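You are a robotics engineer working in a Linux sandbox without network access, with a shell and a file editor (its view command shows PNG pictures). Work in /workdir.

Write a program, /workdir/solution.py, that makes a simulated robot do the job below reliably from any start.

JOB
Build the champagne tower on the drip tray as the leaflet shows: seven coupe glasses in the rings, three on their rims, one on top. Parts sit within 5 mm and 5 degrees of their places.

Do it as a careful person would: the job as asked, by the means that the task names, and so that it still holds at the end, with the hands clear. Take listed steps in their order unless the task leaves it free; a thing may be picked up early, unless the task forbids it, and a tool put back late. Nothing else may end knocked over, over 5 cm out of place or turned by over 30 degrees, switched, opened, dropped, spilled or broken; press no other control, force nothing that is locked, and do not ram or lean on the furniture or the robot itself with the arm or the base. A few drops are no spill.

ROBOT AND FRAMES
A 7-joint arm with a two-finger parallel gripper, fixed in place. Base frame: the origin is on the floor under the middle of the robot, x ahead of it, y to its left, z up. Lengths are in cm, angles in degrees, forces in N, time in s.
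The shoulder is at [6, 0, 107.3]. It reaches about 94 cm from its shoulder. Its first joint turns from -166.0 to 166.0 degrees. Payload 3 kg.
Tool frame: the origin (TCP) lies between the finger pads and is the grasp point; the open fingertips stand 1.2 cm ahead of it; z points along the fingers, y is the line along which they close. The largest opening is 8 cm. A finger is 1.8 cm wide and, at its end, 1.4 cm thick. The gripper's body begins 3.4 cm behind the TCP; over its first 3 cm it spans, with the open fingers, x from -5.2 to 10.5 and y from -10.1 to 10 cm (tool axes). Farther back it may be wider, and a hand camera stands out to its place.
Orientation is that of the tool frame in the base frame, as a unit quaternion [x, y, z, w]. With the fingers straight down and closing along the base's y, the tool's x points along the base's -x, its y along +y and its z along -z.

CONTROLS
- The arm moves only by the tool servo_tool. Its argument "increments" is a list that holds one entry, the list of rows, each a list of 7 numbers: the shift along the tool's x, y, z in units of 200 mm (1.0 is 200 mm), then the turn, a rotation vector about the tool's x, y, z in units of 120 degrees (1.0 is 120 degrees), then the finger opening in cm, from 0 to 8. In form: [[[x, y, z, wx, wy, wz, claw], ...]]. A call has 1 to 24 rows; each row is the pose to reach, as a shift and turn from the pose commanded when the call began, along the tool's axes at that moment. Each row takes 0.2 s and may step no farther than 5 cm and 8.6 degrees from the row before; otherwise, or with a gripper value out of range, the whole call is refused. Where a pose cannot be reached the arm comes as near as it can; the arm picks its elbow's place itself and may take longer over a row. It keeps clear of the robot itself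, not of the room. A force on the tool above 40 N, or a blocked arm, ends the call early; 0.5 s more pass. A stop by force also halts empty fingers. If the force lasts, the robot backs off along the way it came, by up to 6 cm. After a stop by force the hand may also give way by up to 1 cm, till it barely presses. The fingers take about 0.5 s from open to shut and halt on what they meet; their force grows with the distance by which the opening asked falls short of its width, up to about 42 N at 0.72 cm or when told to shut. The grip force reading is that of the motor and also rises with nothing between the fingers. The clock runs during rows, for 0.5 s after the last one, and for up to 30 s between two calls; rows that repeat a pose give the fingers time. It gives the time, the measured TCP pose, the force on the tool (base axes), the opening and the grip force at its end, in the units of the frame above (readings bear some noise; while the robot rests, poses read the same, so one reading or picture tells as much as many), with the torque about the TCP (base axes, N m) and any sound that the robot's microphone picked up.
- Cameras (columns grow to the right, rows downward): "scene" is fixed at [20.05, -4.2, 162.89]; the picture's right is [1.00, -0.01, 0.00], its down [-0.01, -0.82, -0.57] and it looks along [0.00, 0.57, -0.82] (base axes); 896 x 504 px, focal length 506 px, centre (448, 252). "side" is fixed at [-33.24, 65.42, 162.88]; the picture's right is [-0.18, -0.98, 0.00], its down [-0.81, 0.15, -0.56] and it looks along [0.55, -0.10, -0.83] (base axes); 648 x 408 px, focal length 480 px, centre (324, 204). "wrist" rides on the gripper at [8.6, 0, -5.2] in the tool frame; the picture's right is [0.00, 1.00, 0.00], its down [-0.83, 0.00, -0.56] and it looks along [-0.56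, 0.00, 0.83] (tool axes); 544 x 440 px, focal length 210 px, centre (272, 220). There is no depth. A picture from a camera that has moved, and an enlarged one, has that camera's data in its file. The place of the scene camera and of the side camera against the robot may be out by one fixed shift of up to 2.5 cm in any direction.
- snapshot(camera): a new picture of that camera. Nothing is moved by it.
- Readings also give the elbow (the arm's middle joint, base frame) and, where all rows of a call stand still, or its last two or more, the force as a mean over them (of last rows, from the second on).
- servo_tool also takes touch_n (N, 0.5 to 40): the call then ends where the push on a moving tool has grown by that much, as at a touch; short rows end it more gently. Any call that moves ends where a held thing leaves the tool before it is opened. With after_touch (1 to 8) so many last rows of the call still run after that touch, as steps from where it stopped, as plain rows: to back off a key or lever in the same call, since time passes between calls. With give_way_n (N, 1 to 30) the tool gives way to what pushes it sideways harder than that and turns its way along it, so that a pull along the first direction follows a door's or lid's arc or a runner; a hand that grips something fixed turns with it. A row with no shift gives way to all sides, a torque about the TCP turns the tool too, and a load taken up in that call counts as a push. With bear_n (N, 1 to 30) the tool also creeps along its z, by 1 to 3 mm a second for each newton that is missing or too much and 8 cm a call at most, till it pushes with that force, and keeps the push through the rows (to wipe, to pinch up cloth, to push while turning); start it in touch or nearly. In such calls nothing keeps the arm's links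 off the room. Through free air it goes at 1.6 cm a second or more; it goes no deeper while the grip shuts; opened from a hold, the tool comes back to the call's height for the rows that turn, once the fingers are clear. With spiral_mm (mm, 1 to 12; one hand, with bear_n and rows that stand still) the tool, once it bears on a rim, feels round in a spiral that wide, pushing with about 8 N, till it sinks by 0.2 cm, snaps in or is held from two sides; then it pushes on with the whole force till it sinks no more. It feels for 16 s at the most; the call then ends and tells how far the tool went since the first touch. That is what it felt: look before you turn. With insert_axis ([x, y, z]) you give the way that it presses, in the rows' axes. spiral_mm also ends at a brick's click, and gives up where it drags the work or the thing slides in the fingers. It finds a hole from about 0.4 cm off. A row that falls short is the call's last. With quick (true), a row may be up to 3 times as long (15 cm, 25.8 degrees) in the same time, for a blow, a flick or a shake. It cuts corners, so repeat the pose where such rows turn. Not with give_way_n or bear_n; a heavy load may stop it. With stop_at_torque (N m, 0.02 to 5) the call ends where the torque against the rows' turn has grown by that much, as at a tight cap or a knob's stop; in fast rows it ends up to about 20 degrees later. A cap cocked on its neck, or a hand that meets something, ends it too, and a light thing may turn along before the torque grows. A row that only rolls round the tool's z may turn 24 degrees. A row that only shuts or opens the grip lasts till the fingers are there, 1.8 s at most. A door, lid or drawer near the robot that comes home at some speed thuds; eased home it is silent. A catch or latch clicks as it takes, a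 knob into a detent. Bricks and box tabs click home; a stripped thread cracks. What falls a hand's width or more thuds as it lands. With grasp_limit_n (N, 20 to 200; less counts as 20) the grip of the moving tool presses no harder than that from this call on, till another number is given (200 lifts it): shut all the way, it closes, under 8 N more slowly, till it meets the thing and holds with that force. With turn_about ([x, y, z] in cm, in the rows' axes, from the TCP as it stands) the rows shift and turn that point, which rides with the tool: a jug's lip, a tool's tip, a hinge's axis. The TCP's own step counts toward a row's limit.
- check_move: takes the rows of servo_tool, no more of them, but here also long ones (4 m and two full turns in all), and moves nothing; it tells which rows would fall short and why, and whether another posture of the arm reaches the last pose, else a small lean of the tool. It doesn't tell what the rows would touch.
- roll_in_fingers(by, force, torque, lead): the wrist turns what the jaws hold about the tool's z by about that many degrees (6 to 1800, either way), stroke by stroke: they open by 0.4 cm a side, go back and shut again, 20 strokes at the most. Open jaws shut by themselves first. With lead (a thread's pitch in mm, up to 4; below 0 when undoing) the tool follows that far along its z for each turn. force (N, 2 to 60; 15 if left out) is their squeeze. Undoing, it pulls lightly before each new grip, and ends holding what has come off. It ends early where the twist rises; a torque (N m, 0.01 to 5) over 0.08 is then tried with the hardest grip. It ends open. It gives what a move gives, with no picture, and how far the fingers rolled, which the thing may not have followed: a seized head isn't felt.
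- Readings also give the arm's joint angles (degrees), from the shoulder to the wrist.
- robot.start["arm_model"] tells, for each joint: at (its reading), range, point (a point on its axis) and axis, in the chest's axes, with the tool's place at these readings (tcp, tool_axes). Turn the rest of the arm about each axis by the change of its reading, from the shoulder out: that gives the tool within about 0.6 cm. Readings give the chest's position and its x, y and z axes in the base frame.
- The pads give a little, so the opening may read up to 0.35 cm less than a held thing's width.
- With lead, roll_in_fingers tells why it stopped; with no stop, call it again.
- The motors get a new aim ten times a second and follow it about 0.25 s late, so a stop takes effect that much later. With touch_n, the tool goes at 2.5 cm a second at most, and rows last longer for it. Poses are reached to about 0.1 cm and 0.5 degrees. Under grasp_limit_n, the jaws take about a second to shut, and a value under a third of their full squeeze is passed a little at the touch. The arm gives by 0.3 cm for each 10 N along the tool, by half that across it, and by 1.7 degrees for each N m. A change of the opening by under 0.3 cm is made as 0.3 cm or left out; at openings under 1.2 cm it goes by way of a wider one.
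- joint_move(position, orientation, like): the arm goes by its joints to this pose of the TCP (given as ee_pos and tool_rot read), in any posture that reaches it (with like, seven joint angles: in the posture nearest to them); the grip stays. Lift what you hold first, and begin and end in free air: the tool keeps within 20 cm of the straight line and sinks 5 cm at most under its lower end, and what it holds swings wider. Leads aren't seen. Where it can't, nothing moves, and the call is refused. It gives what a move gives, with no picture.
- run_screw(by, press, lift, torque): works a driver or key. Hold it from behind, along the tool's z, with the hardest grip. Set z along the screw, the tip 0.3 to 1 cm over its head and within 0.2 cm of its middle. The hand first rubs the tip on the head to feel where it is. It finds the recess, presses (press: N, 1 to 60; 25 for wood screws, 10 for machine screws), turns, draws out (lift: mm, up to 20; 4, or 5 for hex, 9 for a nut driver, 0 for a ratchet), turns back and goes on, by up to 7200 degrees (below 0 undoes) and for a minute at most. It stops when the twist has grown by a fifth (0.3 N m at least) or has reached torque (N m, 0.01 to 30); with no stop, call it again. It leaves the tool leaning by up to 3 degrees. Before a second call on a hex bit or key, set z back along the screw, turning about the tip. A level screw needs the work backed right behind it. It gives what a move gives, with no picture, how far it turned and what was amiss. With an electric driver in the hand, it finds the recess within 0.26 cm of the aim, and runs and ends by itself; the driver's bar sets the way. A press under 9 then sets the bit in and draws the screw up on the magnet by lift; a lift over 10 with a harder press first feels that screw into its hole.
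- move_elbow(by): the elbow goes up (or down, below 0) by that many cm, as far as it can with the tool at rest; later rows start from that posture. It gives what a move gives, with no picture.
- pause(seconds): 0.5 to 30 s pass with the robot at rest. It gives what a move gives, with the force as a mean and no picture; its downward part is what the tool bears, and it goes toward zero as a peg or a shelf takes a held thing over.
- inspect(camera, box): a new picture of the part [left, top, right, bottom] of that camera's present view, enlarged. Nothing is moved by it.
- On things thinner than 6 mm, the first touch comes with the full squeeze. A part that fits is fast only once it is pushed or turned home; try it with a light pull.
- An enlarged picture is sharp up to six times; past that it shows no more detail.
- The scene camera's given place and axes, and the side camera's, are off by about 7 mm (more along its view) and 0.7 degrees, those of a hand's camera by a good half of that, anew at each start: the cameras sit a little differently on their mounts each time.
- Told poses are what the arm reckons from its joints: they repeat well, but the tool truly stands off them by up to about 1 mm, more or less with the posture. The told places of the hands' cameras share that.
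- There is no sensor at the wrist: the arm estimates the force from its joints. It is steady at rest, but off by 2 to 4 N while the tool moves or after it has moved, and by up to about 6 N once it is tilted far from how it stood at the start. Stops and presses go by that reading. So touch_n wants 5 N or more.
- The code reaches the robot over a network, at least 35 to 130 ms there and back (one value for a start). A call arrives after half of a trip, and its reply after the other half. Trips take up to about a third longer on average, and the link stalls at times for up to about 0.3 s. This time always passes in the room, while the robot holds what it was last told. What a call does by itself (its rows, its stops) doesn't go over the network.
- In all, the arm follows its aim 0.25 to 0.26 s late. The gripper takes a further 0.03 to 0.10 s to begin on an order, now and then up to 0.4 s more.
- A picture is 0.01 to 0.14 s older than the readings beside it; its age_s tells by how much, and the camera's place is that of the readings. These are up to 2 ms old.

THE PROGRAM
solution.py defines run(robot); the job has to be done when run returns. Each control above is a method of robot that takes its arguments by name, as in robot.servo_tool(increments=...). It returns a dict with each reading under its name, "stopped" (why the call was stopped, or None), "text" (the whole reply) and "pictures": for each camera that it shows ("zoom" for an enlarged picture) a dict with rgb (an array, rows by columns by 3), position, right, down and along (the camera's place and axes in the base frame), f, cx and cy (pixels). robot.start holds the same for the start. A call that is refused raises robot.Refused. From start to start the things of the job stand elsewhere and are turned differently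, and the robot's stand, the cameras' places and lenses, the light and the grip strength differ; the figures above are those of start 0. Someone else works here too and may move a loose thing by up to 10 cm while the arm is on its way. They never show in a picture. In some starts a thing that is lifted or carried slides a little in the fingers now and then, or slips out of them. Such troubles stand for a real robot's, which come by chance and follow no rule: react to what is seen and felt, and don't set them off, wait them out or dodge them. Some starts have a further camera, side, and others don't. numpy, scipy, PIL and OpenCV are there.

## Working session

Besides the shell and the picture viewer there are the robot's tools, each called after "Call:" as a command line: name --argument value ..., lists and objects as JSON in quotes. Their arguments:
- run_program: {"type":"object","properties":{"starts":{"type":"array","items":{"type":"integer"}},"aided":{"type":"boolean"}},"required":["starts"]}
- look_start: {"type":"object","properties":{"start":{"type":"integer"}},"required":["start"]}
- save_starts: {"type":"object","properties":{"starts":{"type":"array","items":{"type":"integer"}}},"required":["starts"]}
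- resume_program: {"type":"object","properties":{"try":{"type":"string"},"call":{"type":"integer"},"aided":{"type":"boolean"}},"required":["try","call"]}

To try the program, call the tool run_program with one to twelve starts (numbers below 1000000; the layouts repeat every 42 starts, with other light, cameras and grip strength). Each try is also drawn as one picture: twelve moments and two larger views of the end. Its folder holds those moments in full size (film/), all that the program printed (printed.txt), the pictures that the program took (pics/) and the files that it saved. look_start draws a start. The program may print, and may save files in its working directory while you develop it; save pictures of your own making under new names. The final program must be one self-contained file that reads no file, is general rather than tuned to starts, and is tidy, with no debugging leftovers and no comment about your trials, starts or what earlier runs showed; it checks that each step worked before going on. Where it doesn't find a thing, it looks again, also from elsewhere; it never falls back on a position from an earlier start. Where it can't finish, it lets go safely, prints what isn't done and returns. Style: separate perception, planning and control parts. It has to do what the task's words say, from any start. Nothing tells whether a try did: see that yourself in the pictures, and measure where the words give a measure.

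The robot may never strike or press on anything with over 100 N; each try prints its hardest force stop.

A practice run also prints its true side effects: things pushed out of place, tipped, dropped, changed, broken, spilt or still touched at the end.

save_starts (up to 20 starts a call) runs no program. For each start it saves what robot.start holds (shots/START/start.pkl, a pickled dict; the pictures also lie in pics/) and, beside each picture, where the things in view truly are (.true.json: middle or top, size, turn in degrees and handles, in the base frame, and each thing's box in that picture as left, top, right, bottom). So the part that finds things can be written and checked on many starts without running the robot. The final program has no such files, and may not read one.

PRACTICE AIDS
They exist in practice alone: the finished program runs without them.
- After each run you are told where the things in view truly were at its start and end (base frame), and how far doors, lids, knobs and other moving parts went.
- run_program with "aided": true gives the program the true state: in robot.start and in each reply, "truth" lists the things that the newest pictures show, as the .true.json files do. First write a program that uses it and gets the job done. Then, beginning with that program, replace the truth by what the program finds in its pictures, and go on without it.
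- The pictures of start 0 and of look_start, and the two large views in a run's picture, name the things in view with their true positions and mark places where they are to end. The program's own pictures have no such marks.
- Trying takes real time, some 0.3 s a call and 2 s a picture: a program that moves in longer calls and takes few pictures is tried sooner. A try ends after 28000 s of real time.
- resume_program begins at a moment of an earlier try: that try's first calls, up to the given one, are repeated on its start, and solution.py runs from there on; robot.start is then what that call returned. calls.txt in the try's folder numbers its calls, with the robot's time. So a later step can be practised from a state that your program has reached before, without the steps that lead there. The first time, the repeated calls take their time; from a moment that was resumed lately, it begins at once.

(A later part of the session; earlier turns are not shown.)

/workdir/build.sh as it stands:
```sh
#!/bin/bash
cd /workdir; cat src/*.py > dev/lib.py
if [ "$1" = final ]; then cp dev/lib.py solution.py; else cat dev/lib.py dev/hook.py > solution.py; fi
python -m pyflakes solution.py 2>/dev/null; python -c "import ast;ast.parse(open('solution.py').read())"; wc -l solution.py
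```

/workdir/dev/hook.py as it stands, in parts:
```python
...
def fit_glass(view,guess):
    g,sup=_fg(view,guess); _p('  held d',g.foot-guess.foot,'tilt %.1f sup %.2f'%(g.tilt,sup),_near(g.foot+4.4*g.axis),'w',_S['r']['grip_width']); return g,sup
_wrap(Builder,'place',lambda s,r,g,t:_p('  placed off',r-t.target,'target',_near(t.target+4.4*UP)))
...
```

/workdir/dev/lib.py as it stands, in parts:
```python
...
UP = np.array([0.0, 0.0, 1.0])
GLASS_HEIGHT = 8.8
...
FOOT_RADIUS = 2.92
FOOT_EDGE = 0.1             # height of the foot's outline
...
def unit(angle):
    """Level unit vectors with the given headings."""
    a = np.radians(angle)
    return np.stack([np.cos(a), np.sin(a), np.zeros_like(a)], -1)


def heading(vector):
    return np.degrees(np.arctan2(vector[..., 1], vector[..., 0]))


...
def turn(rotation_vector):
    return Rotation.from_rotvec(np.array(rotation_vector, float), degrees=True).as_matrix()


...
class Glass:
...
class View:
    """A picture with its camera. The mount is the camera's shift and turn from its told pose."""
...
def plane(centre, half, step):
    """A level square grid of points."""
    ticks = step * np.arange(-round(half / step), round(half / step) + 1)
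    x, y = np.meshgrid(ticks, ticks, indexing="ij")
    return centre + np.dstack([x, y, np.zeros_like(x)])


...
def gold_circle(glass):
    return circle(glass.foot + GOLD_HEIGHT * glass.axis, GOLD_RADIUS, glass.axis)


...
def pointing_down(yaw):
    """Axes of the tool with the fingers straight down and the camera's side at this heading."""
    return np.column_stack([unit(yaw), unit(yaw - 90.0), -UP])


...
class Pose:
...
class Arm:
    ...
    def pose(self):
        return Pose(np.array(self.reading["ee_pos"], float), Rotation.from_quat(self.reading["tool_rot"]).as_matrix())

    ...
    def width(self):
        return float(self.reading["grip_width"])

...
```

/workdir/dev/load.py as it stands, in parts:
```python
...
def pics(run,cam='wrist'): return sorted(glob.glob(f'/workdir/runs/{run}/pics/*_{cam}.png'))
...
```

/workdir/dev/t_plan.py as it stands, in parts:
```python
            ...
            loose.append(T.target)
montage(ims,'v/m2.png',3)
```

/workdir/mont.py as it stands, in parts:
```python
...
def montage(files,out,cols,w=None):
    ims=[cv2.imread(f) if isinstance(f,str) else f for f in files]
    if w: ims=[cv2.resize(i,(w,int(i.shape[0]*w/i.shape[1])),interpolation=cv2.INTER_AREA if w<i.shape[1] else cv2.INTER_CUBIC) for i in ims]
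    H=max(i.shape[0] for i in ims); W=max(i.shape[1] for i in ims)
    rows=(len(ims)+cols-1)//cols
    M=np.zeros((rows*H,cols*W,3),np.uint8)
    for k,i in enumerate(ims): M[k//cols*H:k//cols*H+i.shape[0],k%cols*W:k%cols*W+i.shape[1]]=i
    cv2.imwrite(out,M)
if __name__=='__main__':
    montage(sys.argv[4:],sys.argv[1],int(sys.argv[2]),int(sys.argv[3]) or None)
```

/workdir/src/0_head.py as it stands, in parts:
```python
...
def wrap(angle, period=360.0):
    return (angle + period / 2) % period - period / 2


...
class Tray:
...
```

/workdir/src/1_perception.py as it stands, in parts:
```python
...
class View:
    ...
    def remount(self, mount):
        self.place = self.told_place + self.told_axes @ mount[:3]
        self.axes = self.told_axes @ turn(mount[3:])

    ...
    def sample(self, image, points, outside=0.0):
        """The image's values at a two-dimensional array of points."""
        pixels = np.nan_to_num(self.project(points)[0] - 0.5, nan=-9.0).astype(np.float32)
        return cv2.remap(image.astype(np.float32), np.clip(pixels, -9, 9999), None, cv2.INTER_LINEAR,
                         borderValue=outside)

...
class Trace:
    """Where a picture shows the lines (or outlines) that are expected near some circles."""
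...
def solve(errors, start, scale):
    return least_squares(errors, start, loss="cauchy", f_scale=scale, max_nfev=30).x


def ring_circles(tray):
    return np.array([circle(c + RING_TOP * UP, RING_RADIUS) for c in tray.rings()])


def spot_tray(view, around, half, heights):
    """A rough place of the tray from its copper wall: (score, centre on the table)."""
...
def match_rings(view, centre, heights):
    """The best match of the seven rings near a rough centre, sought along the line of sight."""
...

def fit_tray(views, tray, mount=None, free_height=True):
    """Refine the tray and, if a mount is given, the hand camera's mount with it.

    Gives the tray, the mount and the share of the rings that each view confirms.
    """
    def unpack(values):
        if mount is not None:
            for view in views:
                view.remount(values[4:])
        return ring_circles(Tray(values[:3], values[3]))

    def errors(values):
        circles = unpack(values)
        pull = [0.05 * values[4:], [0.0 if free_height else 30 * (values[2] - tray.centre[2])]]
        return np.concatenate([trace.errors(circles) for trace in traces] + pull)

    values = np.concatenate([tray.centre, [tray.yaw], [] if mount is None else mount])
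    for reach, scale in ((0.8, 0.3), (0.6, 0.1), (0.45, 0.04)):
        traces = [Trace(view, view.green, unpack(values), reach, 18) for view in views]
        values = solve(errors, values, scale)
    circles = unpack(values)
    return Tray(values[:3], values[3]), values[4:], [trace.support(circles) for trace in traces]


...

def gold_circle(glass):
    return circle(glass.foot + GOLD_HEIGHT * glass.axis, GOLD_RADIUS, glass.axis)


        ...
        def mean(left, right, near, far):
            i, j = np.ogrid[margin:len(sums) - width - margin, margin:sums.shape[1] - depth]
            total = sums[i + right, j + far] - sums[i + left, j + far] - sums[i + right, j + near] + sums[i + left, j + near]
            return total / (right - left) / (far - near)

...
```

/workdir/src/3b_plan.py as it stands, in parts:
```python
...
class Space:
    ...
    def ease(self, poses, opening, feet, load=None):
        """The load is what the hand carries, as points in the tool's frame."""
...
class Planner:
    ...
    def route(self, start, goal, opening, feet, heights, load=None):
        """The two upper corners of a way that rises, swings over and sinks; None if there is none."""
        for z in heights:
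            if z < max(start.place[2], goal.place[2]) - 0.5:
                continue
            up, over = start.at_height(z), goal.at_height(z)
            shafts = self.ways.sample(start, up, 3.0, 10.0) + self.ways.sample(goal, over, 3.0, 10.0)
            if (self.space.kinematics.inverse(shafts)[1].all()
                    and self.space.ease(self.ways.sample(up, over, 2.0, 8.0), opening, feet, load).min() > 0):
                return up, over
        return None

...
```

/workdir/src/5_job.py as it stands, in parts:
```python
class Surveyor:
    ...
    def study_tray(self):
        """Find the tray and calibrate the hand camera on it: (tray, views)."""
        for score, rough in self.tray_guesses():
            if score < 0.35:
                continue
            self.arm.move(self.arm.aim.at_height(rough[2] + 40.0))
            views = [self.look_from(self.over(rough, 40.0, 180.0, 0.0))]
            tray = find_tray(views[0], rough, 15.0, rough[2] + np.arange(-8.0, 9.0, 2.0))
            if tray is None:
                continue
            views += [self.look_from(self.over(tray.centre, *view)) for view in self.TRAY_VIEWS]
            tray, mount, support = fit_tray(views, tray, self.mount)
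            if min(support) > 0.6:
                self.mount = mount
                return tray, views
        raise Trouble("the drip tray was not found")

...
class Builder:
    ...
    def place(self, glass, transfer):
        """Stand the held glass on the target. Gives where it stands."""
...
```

```bash
cd /workdir && python - <<'EOF'
s=open('src/1_perception.py').read()
a=s.index('def fit_tray'); b=s.index('def gold_circle')
s=s[:a]+'''def fit_tray(views, guesses, mount=None, free_height=True):
    """Refine the tray from a guess for each view and, if a mount is given, the camera's mount with it.

    Gives the tray, the mount and the share of the rings that the views confirm.
    """
    def unpack(values):
        if mount is not None:
            for view in views:
                view.remount(values[4:])
        return ring_circles(Tray(values[:3], values[3]))

    def errors(values):
        circles = unpack(values)
        pull = [0.05 * values[4:], [0.0 if free_height else 30 * (values[2] - first.centre[2])]]
        return np.concatenate([trace.errors(circles) for trace in traces] + pull)

    first = guesses[0]
    values = np.concatenate([first.centre, [first.yaw], [] if mount is None else mount])
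    expected = [ring_circles(Tray(guess.centre, first.yaw + wrap(guess.yaw - first.yaw, 60.0))) for guess in guesses]
    for reach, scale in ((0.8, 0.3), (0.6, 0.1), (0.45, 0.04)):
        traces = [Trace(view, view.green, circles, reach, 18) for view, circles in zip(views, expected)]
        values = solve(errors, values, scale)
        expected = [unpack(values)] * len(views)
    return Tray(values[:3], values[3]), values[4:], np.mean([trace.support(expected[0]) for trace in traces])


def find_tray(view, around, half, heights):
    """The tray in a picture of the hand camera, or None."""
    _, centre = spot_tray(view, around, half, heights)
    if centre is None:
        return None
    free_height = len(heights) > 1
    tray = match_rings(view, centre, centre[2] + (np.arange(-3.0, 3.1, 0.6) if free_height else np.zeros(1)))
    tray, _, support = fit_tray([view], [tray], free_height=free_height)
    return tray if support > 0.45 else None


'''+s[b:]
open('src/1_perception.py','w').write(s)
s=open('src/5_job.py').read()
s=s.replace('''            tray, mount, support = fit_tray(views, tray, self.mount)
            if min(support) > 0.6:
                self.mount = mount
                return tray, views
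''','''            guesses = [find_tray(view, tray.centre, 6.0, tray.centre[2] + np.arange(-2.0, 3.0, 2.0)) or tray
                       for view in views]
            tray, mount, support = fit_tray(views, guesses, self.mount)
            if support > 0.7:
                self.mount = mount
                return tray, views
''').replace('tray.centre, 6.0,','tray.centre, 18.0,')
open('src/5_job.py','w').write(s)
s=open('src/3b_plan.py').read()
s=s.replace('''            if z < max(start.place[2], goal.place[2]) - 0.5:
                continue
''','''            if z < goal.place[2]:
                continue
''').replace("self.space.ease(self.ways.sample(up, over, 2.0, 8.0), opening","self.space.ease([up, *self.ways.sample(up, over, 2.0, 8.0)], opening")
open('src/3b_plan.py','w').write(s)
EOF
./build.sh
```

```text
1137 solution.py
```

Call:
run_program --starts '[4,0]' --aided true

```text
start 4: the program ran to its end; ended at 417 s after 237 calls; force stops 0; side effects: coupe is still touched; picture: runs/011_start4/film.png
truly, at the start (base frame, cm): drip tray middle [60.8, 20.5, 74.9], turned -45.0 degrees; coupe glass middle [33.2, 19.9, 78.4], turned -130.0 degrees; coupe glass middle [73.3, 4.0, 78.4], turned -35.0 degrees; coupe glass middle [42.0, 28.4, 78.4], turned -32.0 degrees; coupe glass middle [56.7, -1.3, 78.4], turned 46.0 degrees; coupe glass middle [48.5, 40.3, 78.4], turned -13.0 degrees; coupe glass middle [81.6, 16.2, 78.4], turned -47.0 degrees; coupe glass middle [37.1, 37.1, 78.4], turned -45.0 degrees; coupe glass middle [67.3, -6.5, 78.4], turned -91.0 degrees; coupe glass middle [55.6, 55.0, 78.4], turned 138.0 degrees; coupe glass middle [91.0, 8.1, 78.4], turned -144.0 degrees; coupe glass middle [44.6, 11.3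, 78.4], turned -61.0 degrees; truffle pack middle [31.8, 43.1, 74.9], turned 41.0 degrees
truly, at the end (base frame, cm): drip tray middle [60.8, 20.5, 74.9], turned -45.0 degrees; coupe glass middle [57.6, 17.3, 88.1], turned -149.0 degrees; coupe glass middle [59.6, 24.7, 87.7], turned -16.0 degrees; coupe glass middle [55.4, 25.9, 78.9], turned -43.0 degrees; coupe glass middle [53.3, 18.4, 79.1], turned 65.0 degrees; coupe glass middle [66.2, 15.1, 78.9], turned -43.0 degrees; coupe glass middle [65.0, 19.3, 87.7], turned -42.0 degrees; coupe glass middle [68.1, 22.5, 78.9], turned -75.0 degrees; coupe glass middle [58.8, 13.2, 78.9], turned -64.0 degrees; coupe glass middle [55.6, 55.0, 78.4], turned 138.0 degrees; coupe glass middle [60.8, 20.5, 78.9], turned -130.0 degrees; coupe glass middle [62.7, 27.8, 78.9], turned -51.0 degrees; tower leaflet middle [82.0, 40.5, 87.3], turned -46.0 degrees; round balloon middle [85.5, -7.7, 85.2], turned -43.0 degrees; truffle pack middle [31.8, 43.1, 74.9], turned 41.0 degrees
truly, parts that move: pink favor box inner wall turns from 90 (shut) to 0 (open) degrees: -0 at the start, -0 to -0 on the way, -0 at the end; pink favor box wall top turns from 90 (shut) to 0 (open) degrees: -0 at the start, -0 to -0 on the way, -0 at the end; pink favor box right front ear turns from 90 (shut) to 0 (open) degrees: -0 at the start, -0 to -0 on the way, -0 at the end; pink favor box front wall turns from 90 (shut) to 0 (open) degrees: -0 at the start, -0 to -0 on the way, -0 at the end; pink favor box left front ear turns from 90 (shut) to 0 (open) degrees: -0 at the start, -0 to -0 on the way, -0 at the end
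Not done: the glass did not sit down where it should; 9 of 11 glasses stand in the tower.

start 0: the program ran to its end; ended at 40 s after 26 calls; force stops 0; side effects: none; picture: runs/011_start0/film.png
truly, at the start (base frame, cm): drip tray middle [21.9, 52.3, 74.9], turned -45.0 degrees; coupe glass middle [6.0, 68.2, 78.4], turned -36.0 degrees; coupe glass middle [36.2, 38.0, 78.4], turned -45.0 degrees; coupe glass middle [2.1, 56.5, 78.4], turned -45.0 degrees; coupe glass middle [29.5, 17.5, 78.4], turned 14.0 degrees; coupe glass middle [16.4, 71.4, 78.4], turned -45.0 degrees; coupe glass middle [41.0, 45.9, 78.4], turned -42.0 degrees; coupe glass middle [-5.2, 63.4, 78.4], turned -10.0 degrees; coupe glass middle [34.8, 27.6, 78.4], turned -46.0 degrees; coupe glass middle [6.9, 82.4, 78.4], turned 14.0 degrees; coupe glass middle [56.0, 44.3, 78.4], turned -53.0 degrees; coupe glass middle [3.6, 44.5, 78.4], turned 41.0 degrees; truffle pack middle [-7.1, 75.0, 74.9], turned 41.0 degrees
truly, at the end (base frame, cm): drip tray middle [21.9, 52.3, 74.9], turned -45.0 degrees; coupe glass middle [6.0, 68.2, 78.4], turned -36.0 degrees; coupe glass middle [36.2, 38.0, 78.4], turned -45.0 degrees; coupe glass middle [2.1, 56.5, 78.4], turned -45.0 degrees; coupe glass middle [29.5, 17.5, 78.4], turned 14.0 degrees; coupe glass middle [16.4, 71.4, 78.4], turned -45.0 degrees; coupe glass middle [41.0, 45.9, 78.4], turned -42.0 degrees; coupe glass middle [-5.2, 63.4, 78.4], turned -10.0 degrees; coupe glass middle [34.8, 27.6, 78.4], turned -46.0 degrees; coupe glass middle [6.9, 82.4, 78.4], turned 14.0 degrees; coupe glass middle [56.0, 44.3, 78.4], turned -53.0 degrees; coupe glass middle [3.6, 44.5, 78.4], turned 41.0 degrees
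truly, parts that move: pink favor box inner wall turns from 90 (shut) to 0 (open) degrees: -0 at the start, -0 to -0 on the way, -0 at the end; pink favor box right front ear turns from 90 (shut) to 0 (open) degrees: -0 at the start, -0 to -0 on the way, -0 at the end; pink favor box wall top turns from 90 (shut) to 0 (open) degrees: -0 at the start, -0 to -0 on the way, -0 at the end; pink favor box front wall turns from 90 (shut) to 0 (open) degrees: -0 at the start, -0 to -0 on the way, -0 at the end; pink favor box left front ear turns from 90 (shut) to 0 (open) degrees: -0 at the start, -0 to -0 on the way, -0 at the end
Not done: the arm stopped on its way (None); 0 of 11 glasses stand in the tower.
```

```bash
cd /workdir && cat runs/011_start4/dev.txt | cut -c1-220 | head -70; echo; cat runs/011_start0/dev.txt | cut -c1-220 | tail -20
```

```text
[20] joint_move [73.8, -12.7, 0.7, 138.2, -16.0, 20.5, -157.0]
[33] joint_move [33.5, -42.7, -1.1, 133.1, -9.6, 55.5, -163.9]
[36] joint_move [3.4, -57.2, -1.4, 140.2, -11.2, 63.3, -162.8]
[51] tray [60.78 20.59 74.05] 15.0 mount [ 0.14  0.17 -0.44 -0.17  0.13 -0.08] leaflet [75.44 34.05 74.05] 44.0 11 glasses
[51] PLAN 0 slot Grip(side=0, lean=24) [91.01  8.16 74.05] r85 -> [60.78 20.59 74.55] psi [350. 349.] ease [0.41 1.  ]
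[54]   see [-0.01  0.01  0.  ] err [0.   0.07 0.05] tilt 0
[56]   see [-0.   -0.06  0.  ] err [-0.    0.02  0.05] tilt 0
[59]   grip 7.07 20.0 [4.2, 67.9, 2.8, 55.2, -11.4, 33.6, -162.3]
[61]   held d [0.02 0.07 0.03] tilt 0.3 sup 0.80 err [0.1  0.06 0.14] tilt 0 w 7.07
[63]   held d [0.01 0.01 0.03] tilt 0.3 sup 0.75 err [0.04 0.11 0.13] tilt 0 w 7.07
[66] stop: stopped in row 19: the force on the tool changed by as much as was asked; the commanded pose now lies on the row's line, as far along as the tool got [60.8, 20.55, 82.55] [0.0, -1.3, -2.2] 7.07
[69]   placed off [ 0.01 -0.    0.  ] target err [0.08 0.09 0.05] tilt 0
[69] PLAN 1 slot Grip(side=0, lean=0) [67.25 -6.42 74.05] r62 -> [58.8  13.25 74.55] psi [216. 216.] ease [1. 1.]
[72]   see [0.03 0.01 0.  ] err [-0.03  0.09  0.05] tilt 0
[74]   see MOVED
[74]   grip 8.0 0.0 [-1.0, 27.8, -5.1, 112.5, 3.5, 40.0, -38.5]
[74] PLAN 1 slot Grip(side=0, lean=0) [ 66.14 -11.75  74.05] r61 -> [58.8  13.25 74.55] psi [216. 216.] ease [1. 1.]
[77]   see [-0.04  0.02  0.  ] err [0.01 0.08 0.05] tilt 0
[79]   see [0.03 0.   0.  ] err [0.04 0.08 0.05] tilt 0
[82]   grip 7.2 20.5 [-5.8, 32.3, -5.3, 113.0, 5.5, 35.1, -39.7]
[84]   held d [ 0.07  0.05 -0.03] tilt 0.7 sup 0.82 err [ 0.    0.09 -0.03] tilt 1 w 7.2
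[86]   held d [-0.04 -0.02  0.06] tilt 0.6 sup 0.83 err [0.05 0.01 0.06] tilt 1 w 7.2
[89] stop: stopped in row 17: the force on the tool changed by as much as was asked; the commanded pose now lies on the row's line, as far along as the tool got [58.7, 13.24, 82.6] [-1.1, -0.3, -0.8] 7.2
[92]   placed off [-0.03  0.02  0.  ] target err [0.   0.05 0.05] tilt 0
[92] PLAN 2 slot Grip(side=0, lean=0) [48.45 40.45 74.05] r59 -> [66.15 15.21 74.55] psi [156. 156.] ease [1. 1.]
[95]   see [-0.04 -0.07  0.  ] err [-0.08  0.08  0.05] tilt 0
[97]   see [ 0.05 -0.01  0.  ] err [-0.03  0.07  0.05] tilt 0
[100]   grip 7.23 19.9 [28.3, 30.0, 14.8, 118.8, -13.7, 32.6, 32.7]
[102]   held d [ 0.13  0.07 -0.02] tilt 0.1 sup 0.93 err [ 0.03  0.08 -0.02] tilt 0 w 7.23
[104]   held d [-0.03 -0.    0.  ] tilt 0.2 sup 0.85 err [ 0.02  0.1  -0.  ] tilt 0 w 7.23
[107] stop: stopped in row 20: the force on the tool changed by as much as was asked; the commanded pose now lies on the row's line, as far along as the tool got [66.18, 15.18, 82.52] [-0.8, 0.6, 0.1] 7.23
[110]   placed off [-0.01 -0.01  0.  ] target err [-0.05  0.11  0.05] tilt 0
[110] PLAN 3 slot Grip(side=0, lean=0) [37.03 37.19 74.05] r48 -> [68.12 22.55 74.55] psi [210. 210.] ease [1. 1.]
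[113]   see [ 0.02 -0.04  0.  ] err [-0.04  0.04  0.05] tilt 0
[115]   see [0.08 0.   0.  ] err [0.03 0.05 0.05] tilt 0
[118]   grip 7.2 19.8 [29.8, 18.5, 18.2, 139.7, -14.4, 23.4, -19.6]
[121]   held d [ 0.07  0.03 -0.04] tilt 0.5 sup 0.72 err [0.04 0.1  0.06] tilt 0 w 7.2
[123]   held d [-0.02 -0.05  0.03] tilt 0.2 sup 0.80 err [-0.01 -0.01  0.03] tilt 0 w 7.2
[126] stop: stopped in row 18: the force on the tool changed by as much as was asked; the commanded pose now lies on the row's line, as far along as the tool got [68.08, 22.55, 82.51] [-2.3, -0.3, -0.3] 7.2
[129]   placed off [0.05 0.04 0.  ] target err [0.02 0.05 0.05] tilt 0
[129] PLAN 4 slot Grip(side=0, lean=0) [44.51 11.38 74.05] r40 -> [62.75 27.93 74.55] psi [254. 254.] ease [1. 1.]
[132]   see [ 0.04 -0.02  0.  ] err [-0.05  0.06  0.05] tilt 0
[134]   see [ 0.07 -0.02  0.  ] err [0.01 0.04 0.05] tilt 0
[137]   grip 7.23 19.7 [9.2, 8.6, 6.4, 155.3, -2.9, 16.1, -71.7]
[139]   held d [ 0.05  0.06 -0.07] tilt 0.1 sup 0.88 err [-0.04  0.09  0.02] tilt 0 w 7.23
[141]   held d [ 0.01 -0.   -0.  ] tilt 0.2 sup 0.90 err [-0.02  0.07  0.04] tilt 0 w 7.23
[144] stop: stopped in row 18: the force on the tool changed by as much as was asked; the commanded pose now lies on the row's line, as far along as the tool got [62.67, 27.87, 82.57] [-0.6, 0.3, -0.3] 7.23
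[147]   placed off [-0.07 -0.06  0.  ] target err [0.05 0.13 0.05] tilt 0
[147] PLAN 5 slot Grip(side=0, lean=0) [41.98 28.43 74.05] r46 -> [55.41 25.97 74.55] psi [142. 142.] ease [1. 1.]
[150]   see [-0.   -0.01  0.  ] err [-0.02  0.02  0.05] tilt 0
[152]   see [ 0.03 -0.03  0.  ] err [ 0.01 -0.01  0.05] tilt 0
[155]   grip 7.23 19.5 [19.5, 15.3, 16.6, 144.7, -12.2, 21.1, 47.0]
[157]   held d [ 0.    0.01 -0.07] tilt 0.2 sup 0.95 err [0.01 0.08 0.  ] tilt 0 w 7.23
[159]   held d [0.04 0.02 0.07] tilt 0.2 sup 0.72 err [0.01 0.03 0.02] tilt 0 w 7.23
[162] stop: stopped in row 17: the force on the tool changed by as much as was asked; the commanded pose now lies on the row's line, as far along as the tool got [55.43, 25.97, 82.56] [-1.8, 0.1, 0.5] 7.23
[165]   placed off [-0.01  0.01  0.  ] target err [0.01 0.07 0.05] tilt 0
[165] PLAN 6 slot Grip(side=1, lean=0) [56.6  -1.27 74.05] r51 -> [53.43 18.63 74.55] psi [213. 210.] ease [1. 1.]
[168]   see [ 0.04 -0.03  0.  ] err [-0.06  0.01  0.05] tilt 0
[170]   see [ 0.04 -0.06  0.  ] err [-0.02 -0.06  0.05] tilt 0
[173]   grip 0.35 20.0 [2.8, 16.7, -1.5, 141.5, -17.0, 18.9, -17.6]
[175]   held d [ 0.02 -0.01 -0.05] tilt 0.9 sup 0.65 err [0.1  0.03 0.04] tilt 1 w 0.35
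[177]   held d [ 0.15  0.51 -0.07] tilt 3.1 sup 0.58 err [ 0.25  0.33 -0.04] tilt 1 w 0.35
[180] stop: stopped in row 13: the force on the tool changed by as much as was asked; the commanded pose now lies on the row's line, as far along as the tool got [50.54, 20.54, 83.13] [-1.6, -1.0, 0.0] 0.35
[183]   placed off [0.35 0.22 0.  ] target err [ 0.13  0.23 -0.15] tilt 5
[183] PLAN 7 slot Grip(side=0, lean=0) [81.55 16.29 74.05] r77 -> [65.01 19.45 83.35] psi [218. 217.] ease [1. 1.]
[186]   see [ 0. -0.  0.] err [-0.05  0.09  0.05] tilt 0
[188]   see [ 0.03 -0.01  0.  ] err [-0.02  0.08  0.05] tilt 0
[191]   grip 7.17 19.9 [8.4, 60.3, 6.1, 61.4, -6.1, 58.7, -35.3]
[193]   held d [ 0.04 -0.03  0.01] tilt 0.2 sup 0.73 err [-0.06  0.09  0.02] tilt 0 w 7.17
[195]   held d [ 0.01  0.01 -0.01] tilt 0.2 sup 0.75 err [-0.02  0.11  0.09] tilt 0 w 7.17

[18] joint_move [87.4, 33.1, 3.0, 76.5, -12.6, 36.6, -161.9]
[26] text: out of reach, approached as far as the arm can: row 4 (row 4: the arm would meet the robot's body; short by 3.9 cm and 2.0 degrees)
[26] TROUBLE in survey the arm stopped on its way (None)
[26] real 21 s
```

```bash
cd /workdir && tail -14 runs/011_start4/dev.txt | cut -c1-200; python - <<'EOF'
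import sys; sys.path.insert(0,'/workdir/dev'); sys.path.insert(0,'/workdir')
from lib import *; from load import *; from mont import montage
L=log('011_start0')['log']
for n,name,k,r in L[-8:]:
    if 'ee_pos' in r: print(n,name,r['ee_pos'],r['joint angles'],r['elbow'])
F=pics('011_start4'); print(len(F))
L=log('011_start4')['log']; S=[n for n,name,k,r in L if name=='snapshot' and k['camera']=='wrist']; P=dict(zip(S,F[1:]))
montage([P[n] for n in(175,177,183,157,159,195)],'v/m1.png',3,640)
EOF
```

```text
[212]   held d [ 0.01  0.02 -0.03] tilt 0.8 sup 0.97 err [-0.01  0.11 -0.  ] tilt 1 w 7.23
[214]   held d [0.02 0.   0.01] tilt 1.0 sup 0.92 err [0.03 0.09 0.  ] tilt 1 w 7.23
[217] stop: stopped in row 19: the force on the tool changed by as much as was asked; the commanded pose now lies on the row's line, as far along as the tool got [59.67, 24.81, 91.37] [-0.4, -1.6, 0.2
[220]   placed off [ 0.01 -0.05  0.  ] target err [0.04 0.13 0.05] tilt 0
[220] PLAN 9 slot Grip(side=0, lean=0) [33.13 20.03 74.05] r34 -> [57.67 17.49 83.35] psi [214. 211.] ease [0.66 1.  ]
[223] joint_move [35.9, -39.2, 0.3, 153.5, 0.6, 65.5, -34.2]
[224]   see [ 0.09 -0.09  0.  ] err [0.02 0.04 0.05] tilt 0
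[226]   see [-0.01 -0.02  0.  ] err [0.01 0.02 0.05] tilt 0
[229]   grip 7.1 20.0 [34.1, 1.6, 1.8, 166.7, -1.0, 11.8, -33.3]
[232]   held d [-0.14 -0.3   0.11] tilt 0.9 sup 0.82 err [-0.19 -0.23  0.19] tilt 0 w 7.1
[234]   held d [ 0.28  0.34 -0.14] tilt 0.3 sup 0.72 err [0.04 0.08 0.02] tilt 0 w 7.07
[237] stop: stopped in row 13: the force on the tool changed by as much as was asked; the commanded pose now lies on the row's line, as far along as the tool got [57.6, 17.34, 91.69] [-1.5, -3.0, -0.8
[237] TROUBLE in place the glass did not sit down where it should
[237] real 281 s
20 servo_tool [-14.77, 83.57, 112.06] [99.0, 44.6, 10.0, 57.8, -18.6, 44.6, -160.6] [0.19, 27.4, 124.11]
22 servo_tool [-11.71, 61.48, 112.03] [93.4, 0.7, 12.6, 123.2, -16.0, 22.0, -157.1] [3.69, 8.3, 138.8]
24 servo_tool [-19.71, 56.5, 132.07] [142.9, -8.1, -24.9, 102.8, -13.9, 51.0, -161.7] [5.79, 4.49, 139.59]
26 servo_tool [-18.45, 60.88, 132.07] [146.0, -1.0, -32.4, 95.4, -9.1, 51.4, -165.2] [3.2, 7.3, 139.01]
75
```

View /workdir/v/m1.png

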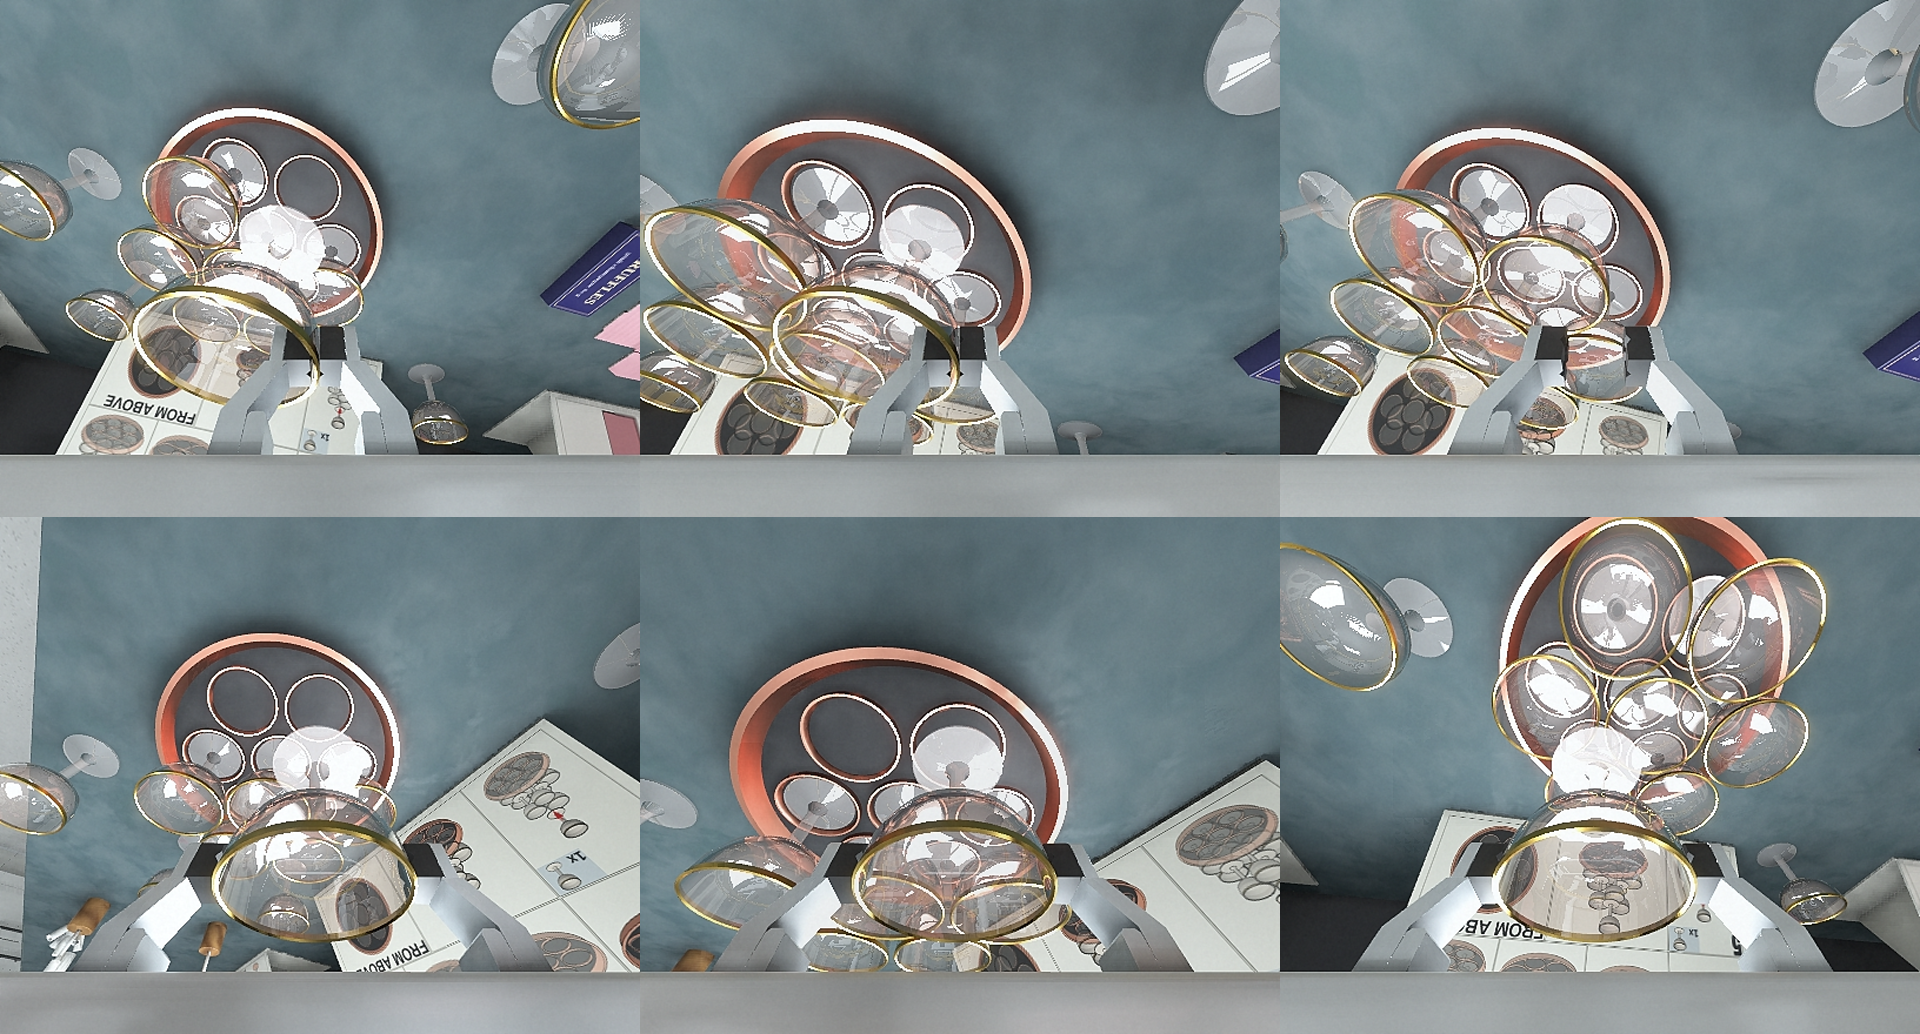

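View /workdir/runs/011_start0/film.png

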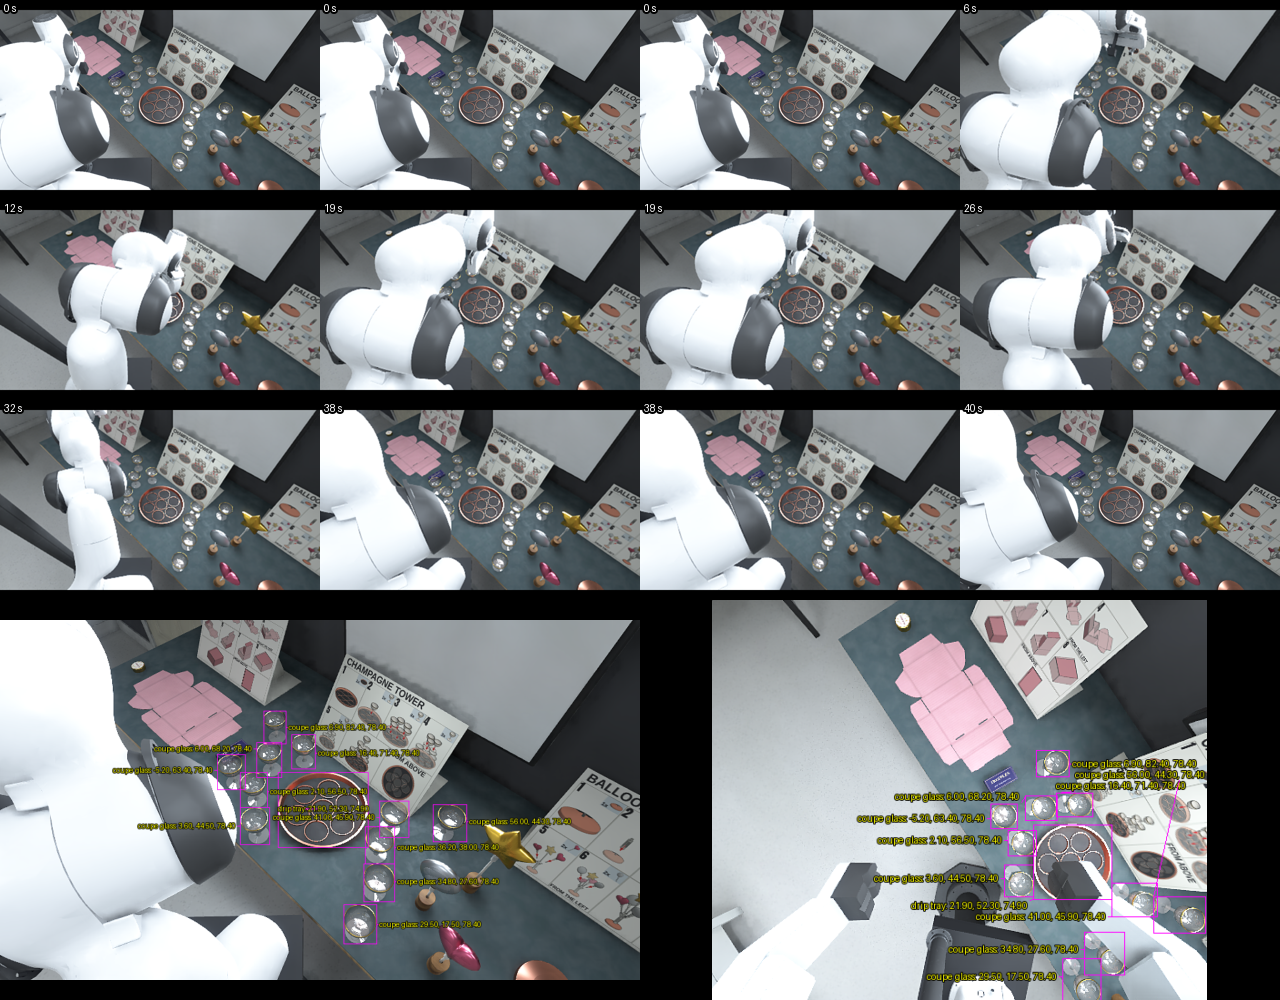

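```bash
cd /workdir && cat > dev/t_held.py <<'EOF'
import sys; sys.path.insert(0,'/workdir/dev'); sys.path.insert(0,'/workdir')
from lib import *; from load import *; from mont import montage
import re,time
np.set_printoptions(precision=2,suppress=True,linewidth=200)
def cases(run):
    D=log(run); L=D['log']; F=pics(run); S=[n for n,name,k,r in L if name=='snapshot' and k['camera']=='wrist']; P=dict(zip(S,F[1:]))
    R={n:r for n,name,k,r in L}
    for l in open(f'/workdir/runs/{run}/dev.txt'):
        if '  held' in l:
            n=int(l[1:l.index(']')]); r=R[n-1]; pose=Pose(np.array(r['ee_pos']),Rotation.from_quat(r['tool_rot']).as_matrix())
            G=[t for t in R[n].get('truth',[]) if t['name']=='coupe glass']
            t=min(G,key=lambda t:np.linalg.norm(np.array(t['centre'])+4*UP-pose.place)) if G else None
            yield n,View(pic(P[n]),D['survey']['mount']),pose,t,r['grip_width']
def rim_only(view,guess,reaches=((0.5,0.1),(0.5,0.04))):
    def unpack(v):
        axis=turn([v[3],v[4],0.])@guess.axis; return Glass(guess.top+v[:3]-GLASS_HEIGHT*axis,axis)
    v=np.zeros(5)
    for reach,scale in reaches:
        rim=Trace(view,view.gold,gold_circle(unpack(v)),reach,15)
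        v=solve(lambda v:np.r_[rim.errors(gold_circle(unpack(v))),0.002*v[3:]],v,scale)
    return unpack(v),rim.support(gold_circle(unpack(v)),0.1)
def foot_vote(view,g,half=1.2,step=0.06):
    grid=plane(g.foot+FOOT_EDGE*UP,half+FOOT_RADIUS+0.6,step); im=view.sample(view.green,grid)
    n=round(half/step); c=len(grid)//2; U=unit(np.arange(0,360,5.))[:,:2]
    at=lambda r,u:im[c-n+round(r*u[0]/step):,c-n+round(r*u[1]/step):][:2*n+1,:2*n+1]
    sc=np.mean([np.clip((np.minimum(np.minimum(at(FOOT_RADIUS-.08,u),at(FOOT_RADIUS-.3,u)),at(FOOT_RADIUS-.55,u))-at(FOOT_RADIUS+.08,u))/30,0,1) for u in U],0)
    i,j=np.unravel_index(sc.argmax(),sc.shape)
    return grid[c-n+i,c-n+j]-FOOT_EDGE*UP,sc
if __name__=='__main__':
  ims=[]
  for run in sys.argv[1:]:
    for n,v,pose,t,w in cases(run):
        true=Glass(np.array(t['centre'])-4.4*UP,UP); A=pointing_down(heading(pose.axes[:,0]))
        g,s=rim_only(v,true); f,sc=foot_vote(v,Glass(g.top-8.8*UP,UP))
        print(n,'w',w,'true tilt',t['tilt'],'top err',(g.top-true.top)@A,'axis',np.degrees(g.axis@A)[:2],'sup %.2f'%s,'| foot err',((f-true.foot)@A)[:2],'axis',np.degrees((g.top-f)@A/8.8)[:2],'%.2f'%sc.max())
        ims.append(cv2.applyColorMap(cv2.resize((sc*400).clip(0,255).astype(np.uint8),(160,160),interpolation=0),2))
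  montage(ims,'v/m2.png',10)
EOF
python dev/t_held.py 011_start4
```

```text
61 w 7.07 true tilt 0 top err [ 0.11  0.   -0.19] axis [-1.82  1.  ] sup 0.82 | foot err [ 0.12 -0.05] axis [-0.07  0.39] 0.86
63 w 7.07 true tilt 0 top err [ 0.06 -0.07 -0.2 ] axis [-1.9   0.61] sup 0.80 | foot err [ 0.07 -0.12] axis [-0.07  0.39] 0.88
84 w 7.2 true tilt 1 top err [ 0.05  0.09 -0.03] axis [-0.37  0.18] sup 0.85 | foot err [-0.07  0.04] axis [0.8  0.35] 0.78
86 w 7.2 true tilt 1 top err [-0.08  0.01 -0.02] axis [0.74 0.44] sup 0.83 | foot err [-0.07 -0.07] axis [-0.05  0.55] 0.74
102 w 7.23 true tilt 0 top err [-0.01  0.09  0.02] axis [0.12 0.42] sup 0.90 | foot err [-0.01  0.09] axis [0. 0.] 0.78
104 w 7.23 true tilt 0 top err [0.   0.11 0.01] axis [ 0.16 -0.22] sup 0.85 | foot err [0.06 0.1 ] axis [-0.38  0.07] 0.61
121 w 7.2 true tilt 0 top err [-0.07  0.05 -0.06] axis [ 0.36 -0.16] sup 0.75 | foot err [-0.11  0.  ] axis [0.25 0.3 ] 0.75
123 w 7.2 true tilt 0 top err [-0.02 -0.    0.01] axis [ 0.74 -0.47] sup 0.78 | foot err [-0.02 -0.  ] axis [0. 0.] 0.66
139 w 7.23 true tilt 0 top err [-0.1   0.01 -0.01] axis [-0.16 -0.64] sup 0.90 | foot err [-0.11  0.07] axis [ 0.07 -0.38] 0.77
141 w 7.23 true tilt 0 top err [-0.   -0.01 -0.09] axis [-0.56  0.1 ] sup 0.90 | foot err [-0.01  0.05] axis [ 0.07 -0.38] 0.65
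157 w 7.23 true tilt 0 top err [0.   0.07 0.01] axis [0.18 0.  ] sup 0.93 | foot err [-0.05  0.14] axis [ 0.32 -0.45] 0.61
159 w 7.23 true tilt 0 top err [-0.12  0.04  0.08] axis [ 1.08 -0.43] sup 0.77 | foot err [-0.12  0.04] axis [0. 0.] 0.70
175 w 0.35 true tilt 1 top err [-0.11 -0.04  0.02] axis [ 1.82 -0.66] sup 0.68 | foot err [-0.23 -0.11] axis [0.77 0.41] 0.66
177 w 0.35 true tilt 1 top err [-0.28 -0.15  0.16] axis [2.53 0.47] sup 0.67 | foot err [-0.12 -0.12] axis [-1.09 -0.19] 0.73
193 w 7.17 true tilt 0 top err [ 0.06  0.1  -0.08] axis [-0.51  0.13] sup 0.75 | foot err [-0.07  0.12] axis [ 0.86 -0.13] 0.70
195 w 7.17 true tilt 0 top err [ 0.01  0.09 -0.15] axis [-0.55  0.39] sup 0.73 | foot err [-0.08  0.07] axis [0.54 0.09] 0.73
212 w 7.23 true tilt 1 top err [-0.05 -0.06 -0.01] axis [ 0.69 -1.09] sup 0.92 | foot err [-0.2   0.03] axis [ 0.95 -0.56] 0.74
214 w 7.23 true tilt 1 top err [ 0.01 -0.08 -0.01] axis [ 0.76 -0.96] sup 0.90 | foot err [-0.2  -0.01] axis [ 1.33 -0.46] 0.64
232 w 7.1 true tilt 0 top err [ 0.16  0.   -0.14] axis [-0.16  0.01] sup 0.87 | foot err [ 0.08 -0.  ] axis [0.55 0.05] 0.43
234 w 7.07 true tilt 0 top err [-0.25  0.01  0.11] axis [ 1.25 -0.43] sup 0.68 | foot err [-0.2  -0.03] axis [-0.3   0.25] 0.57
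```

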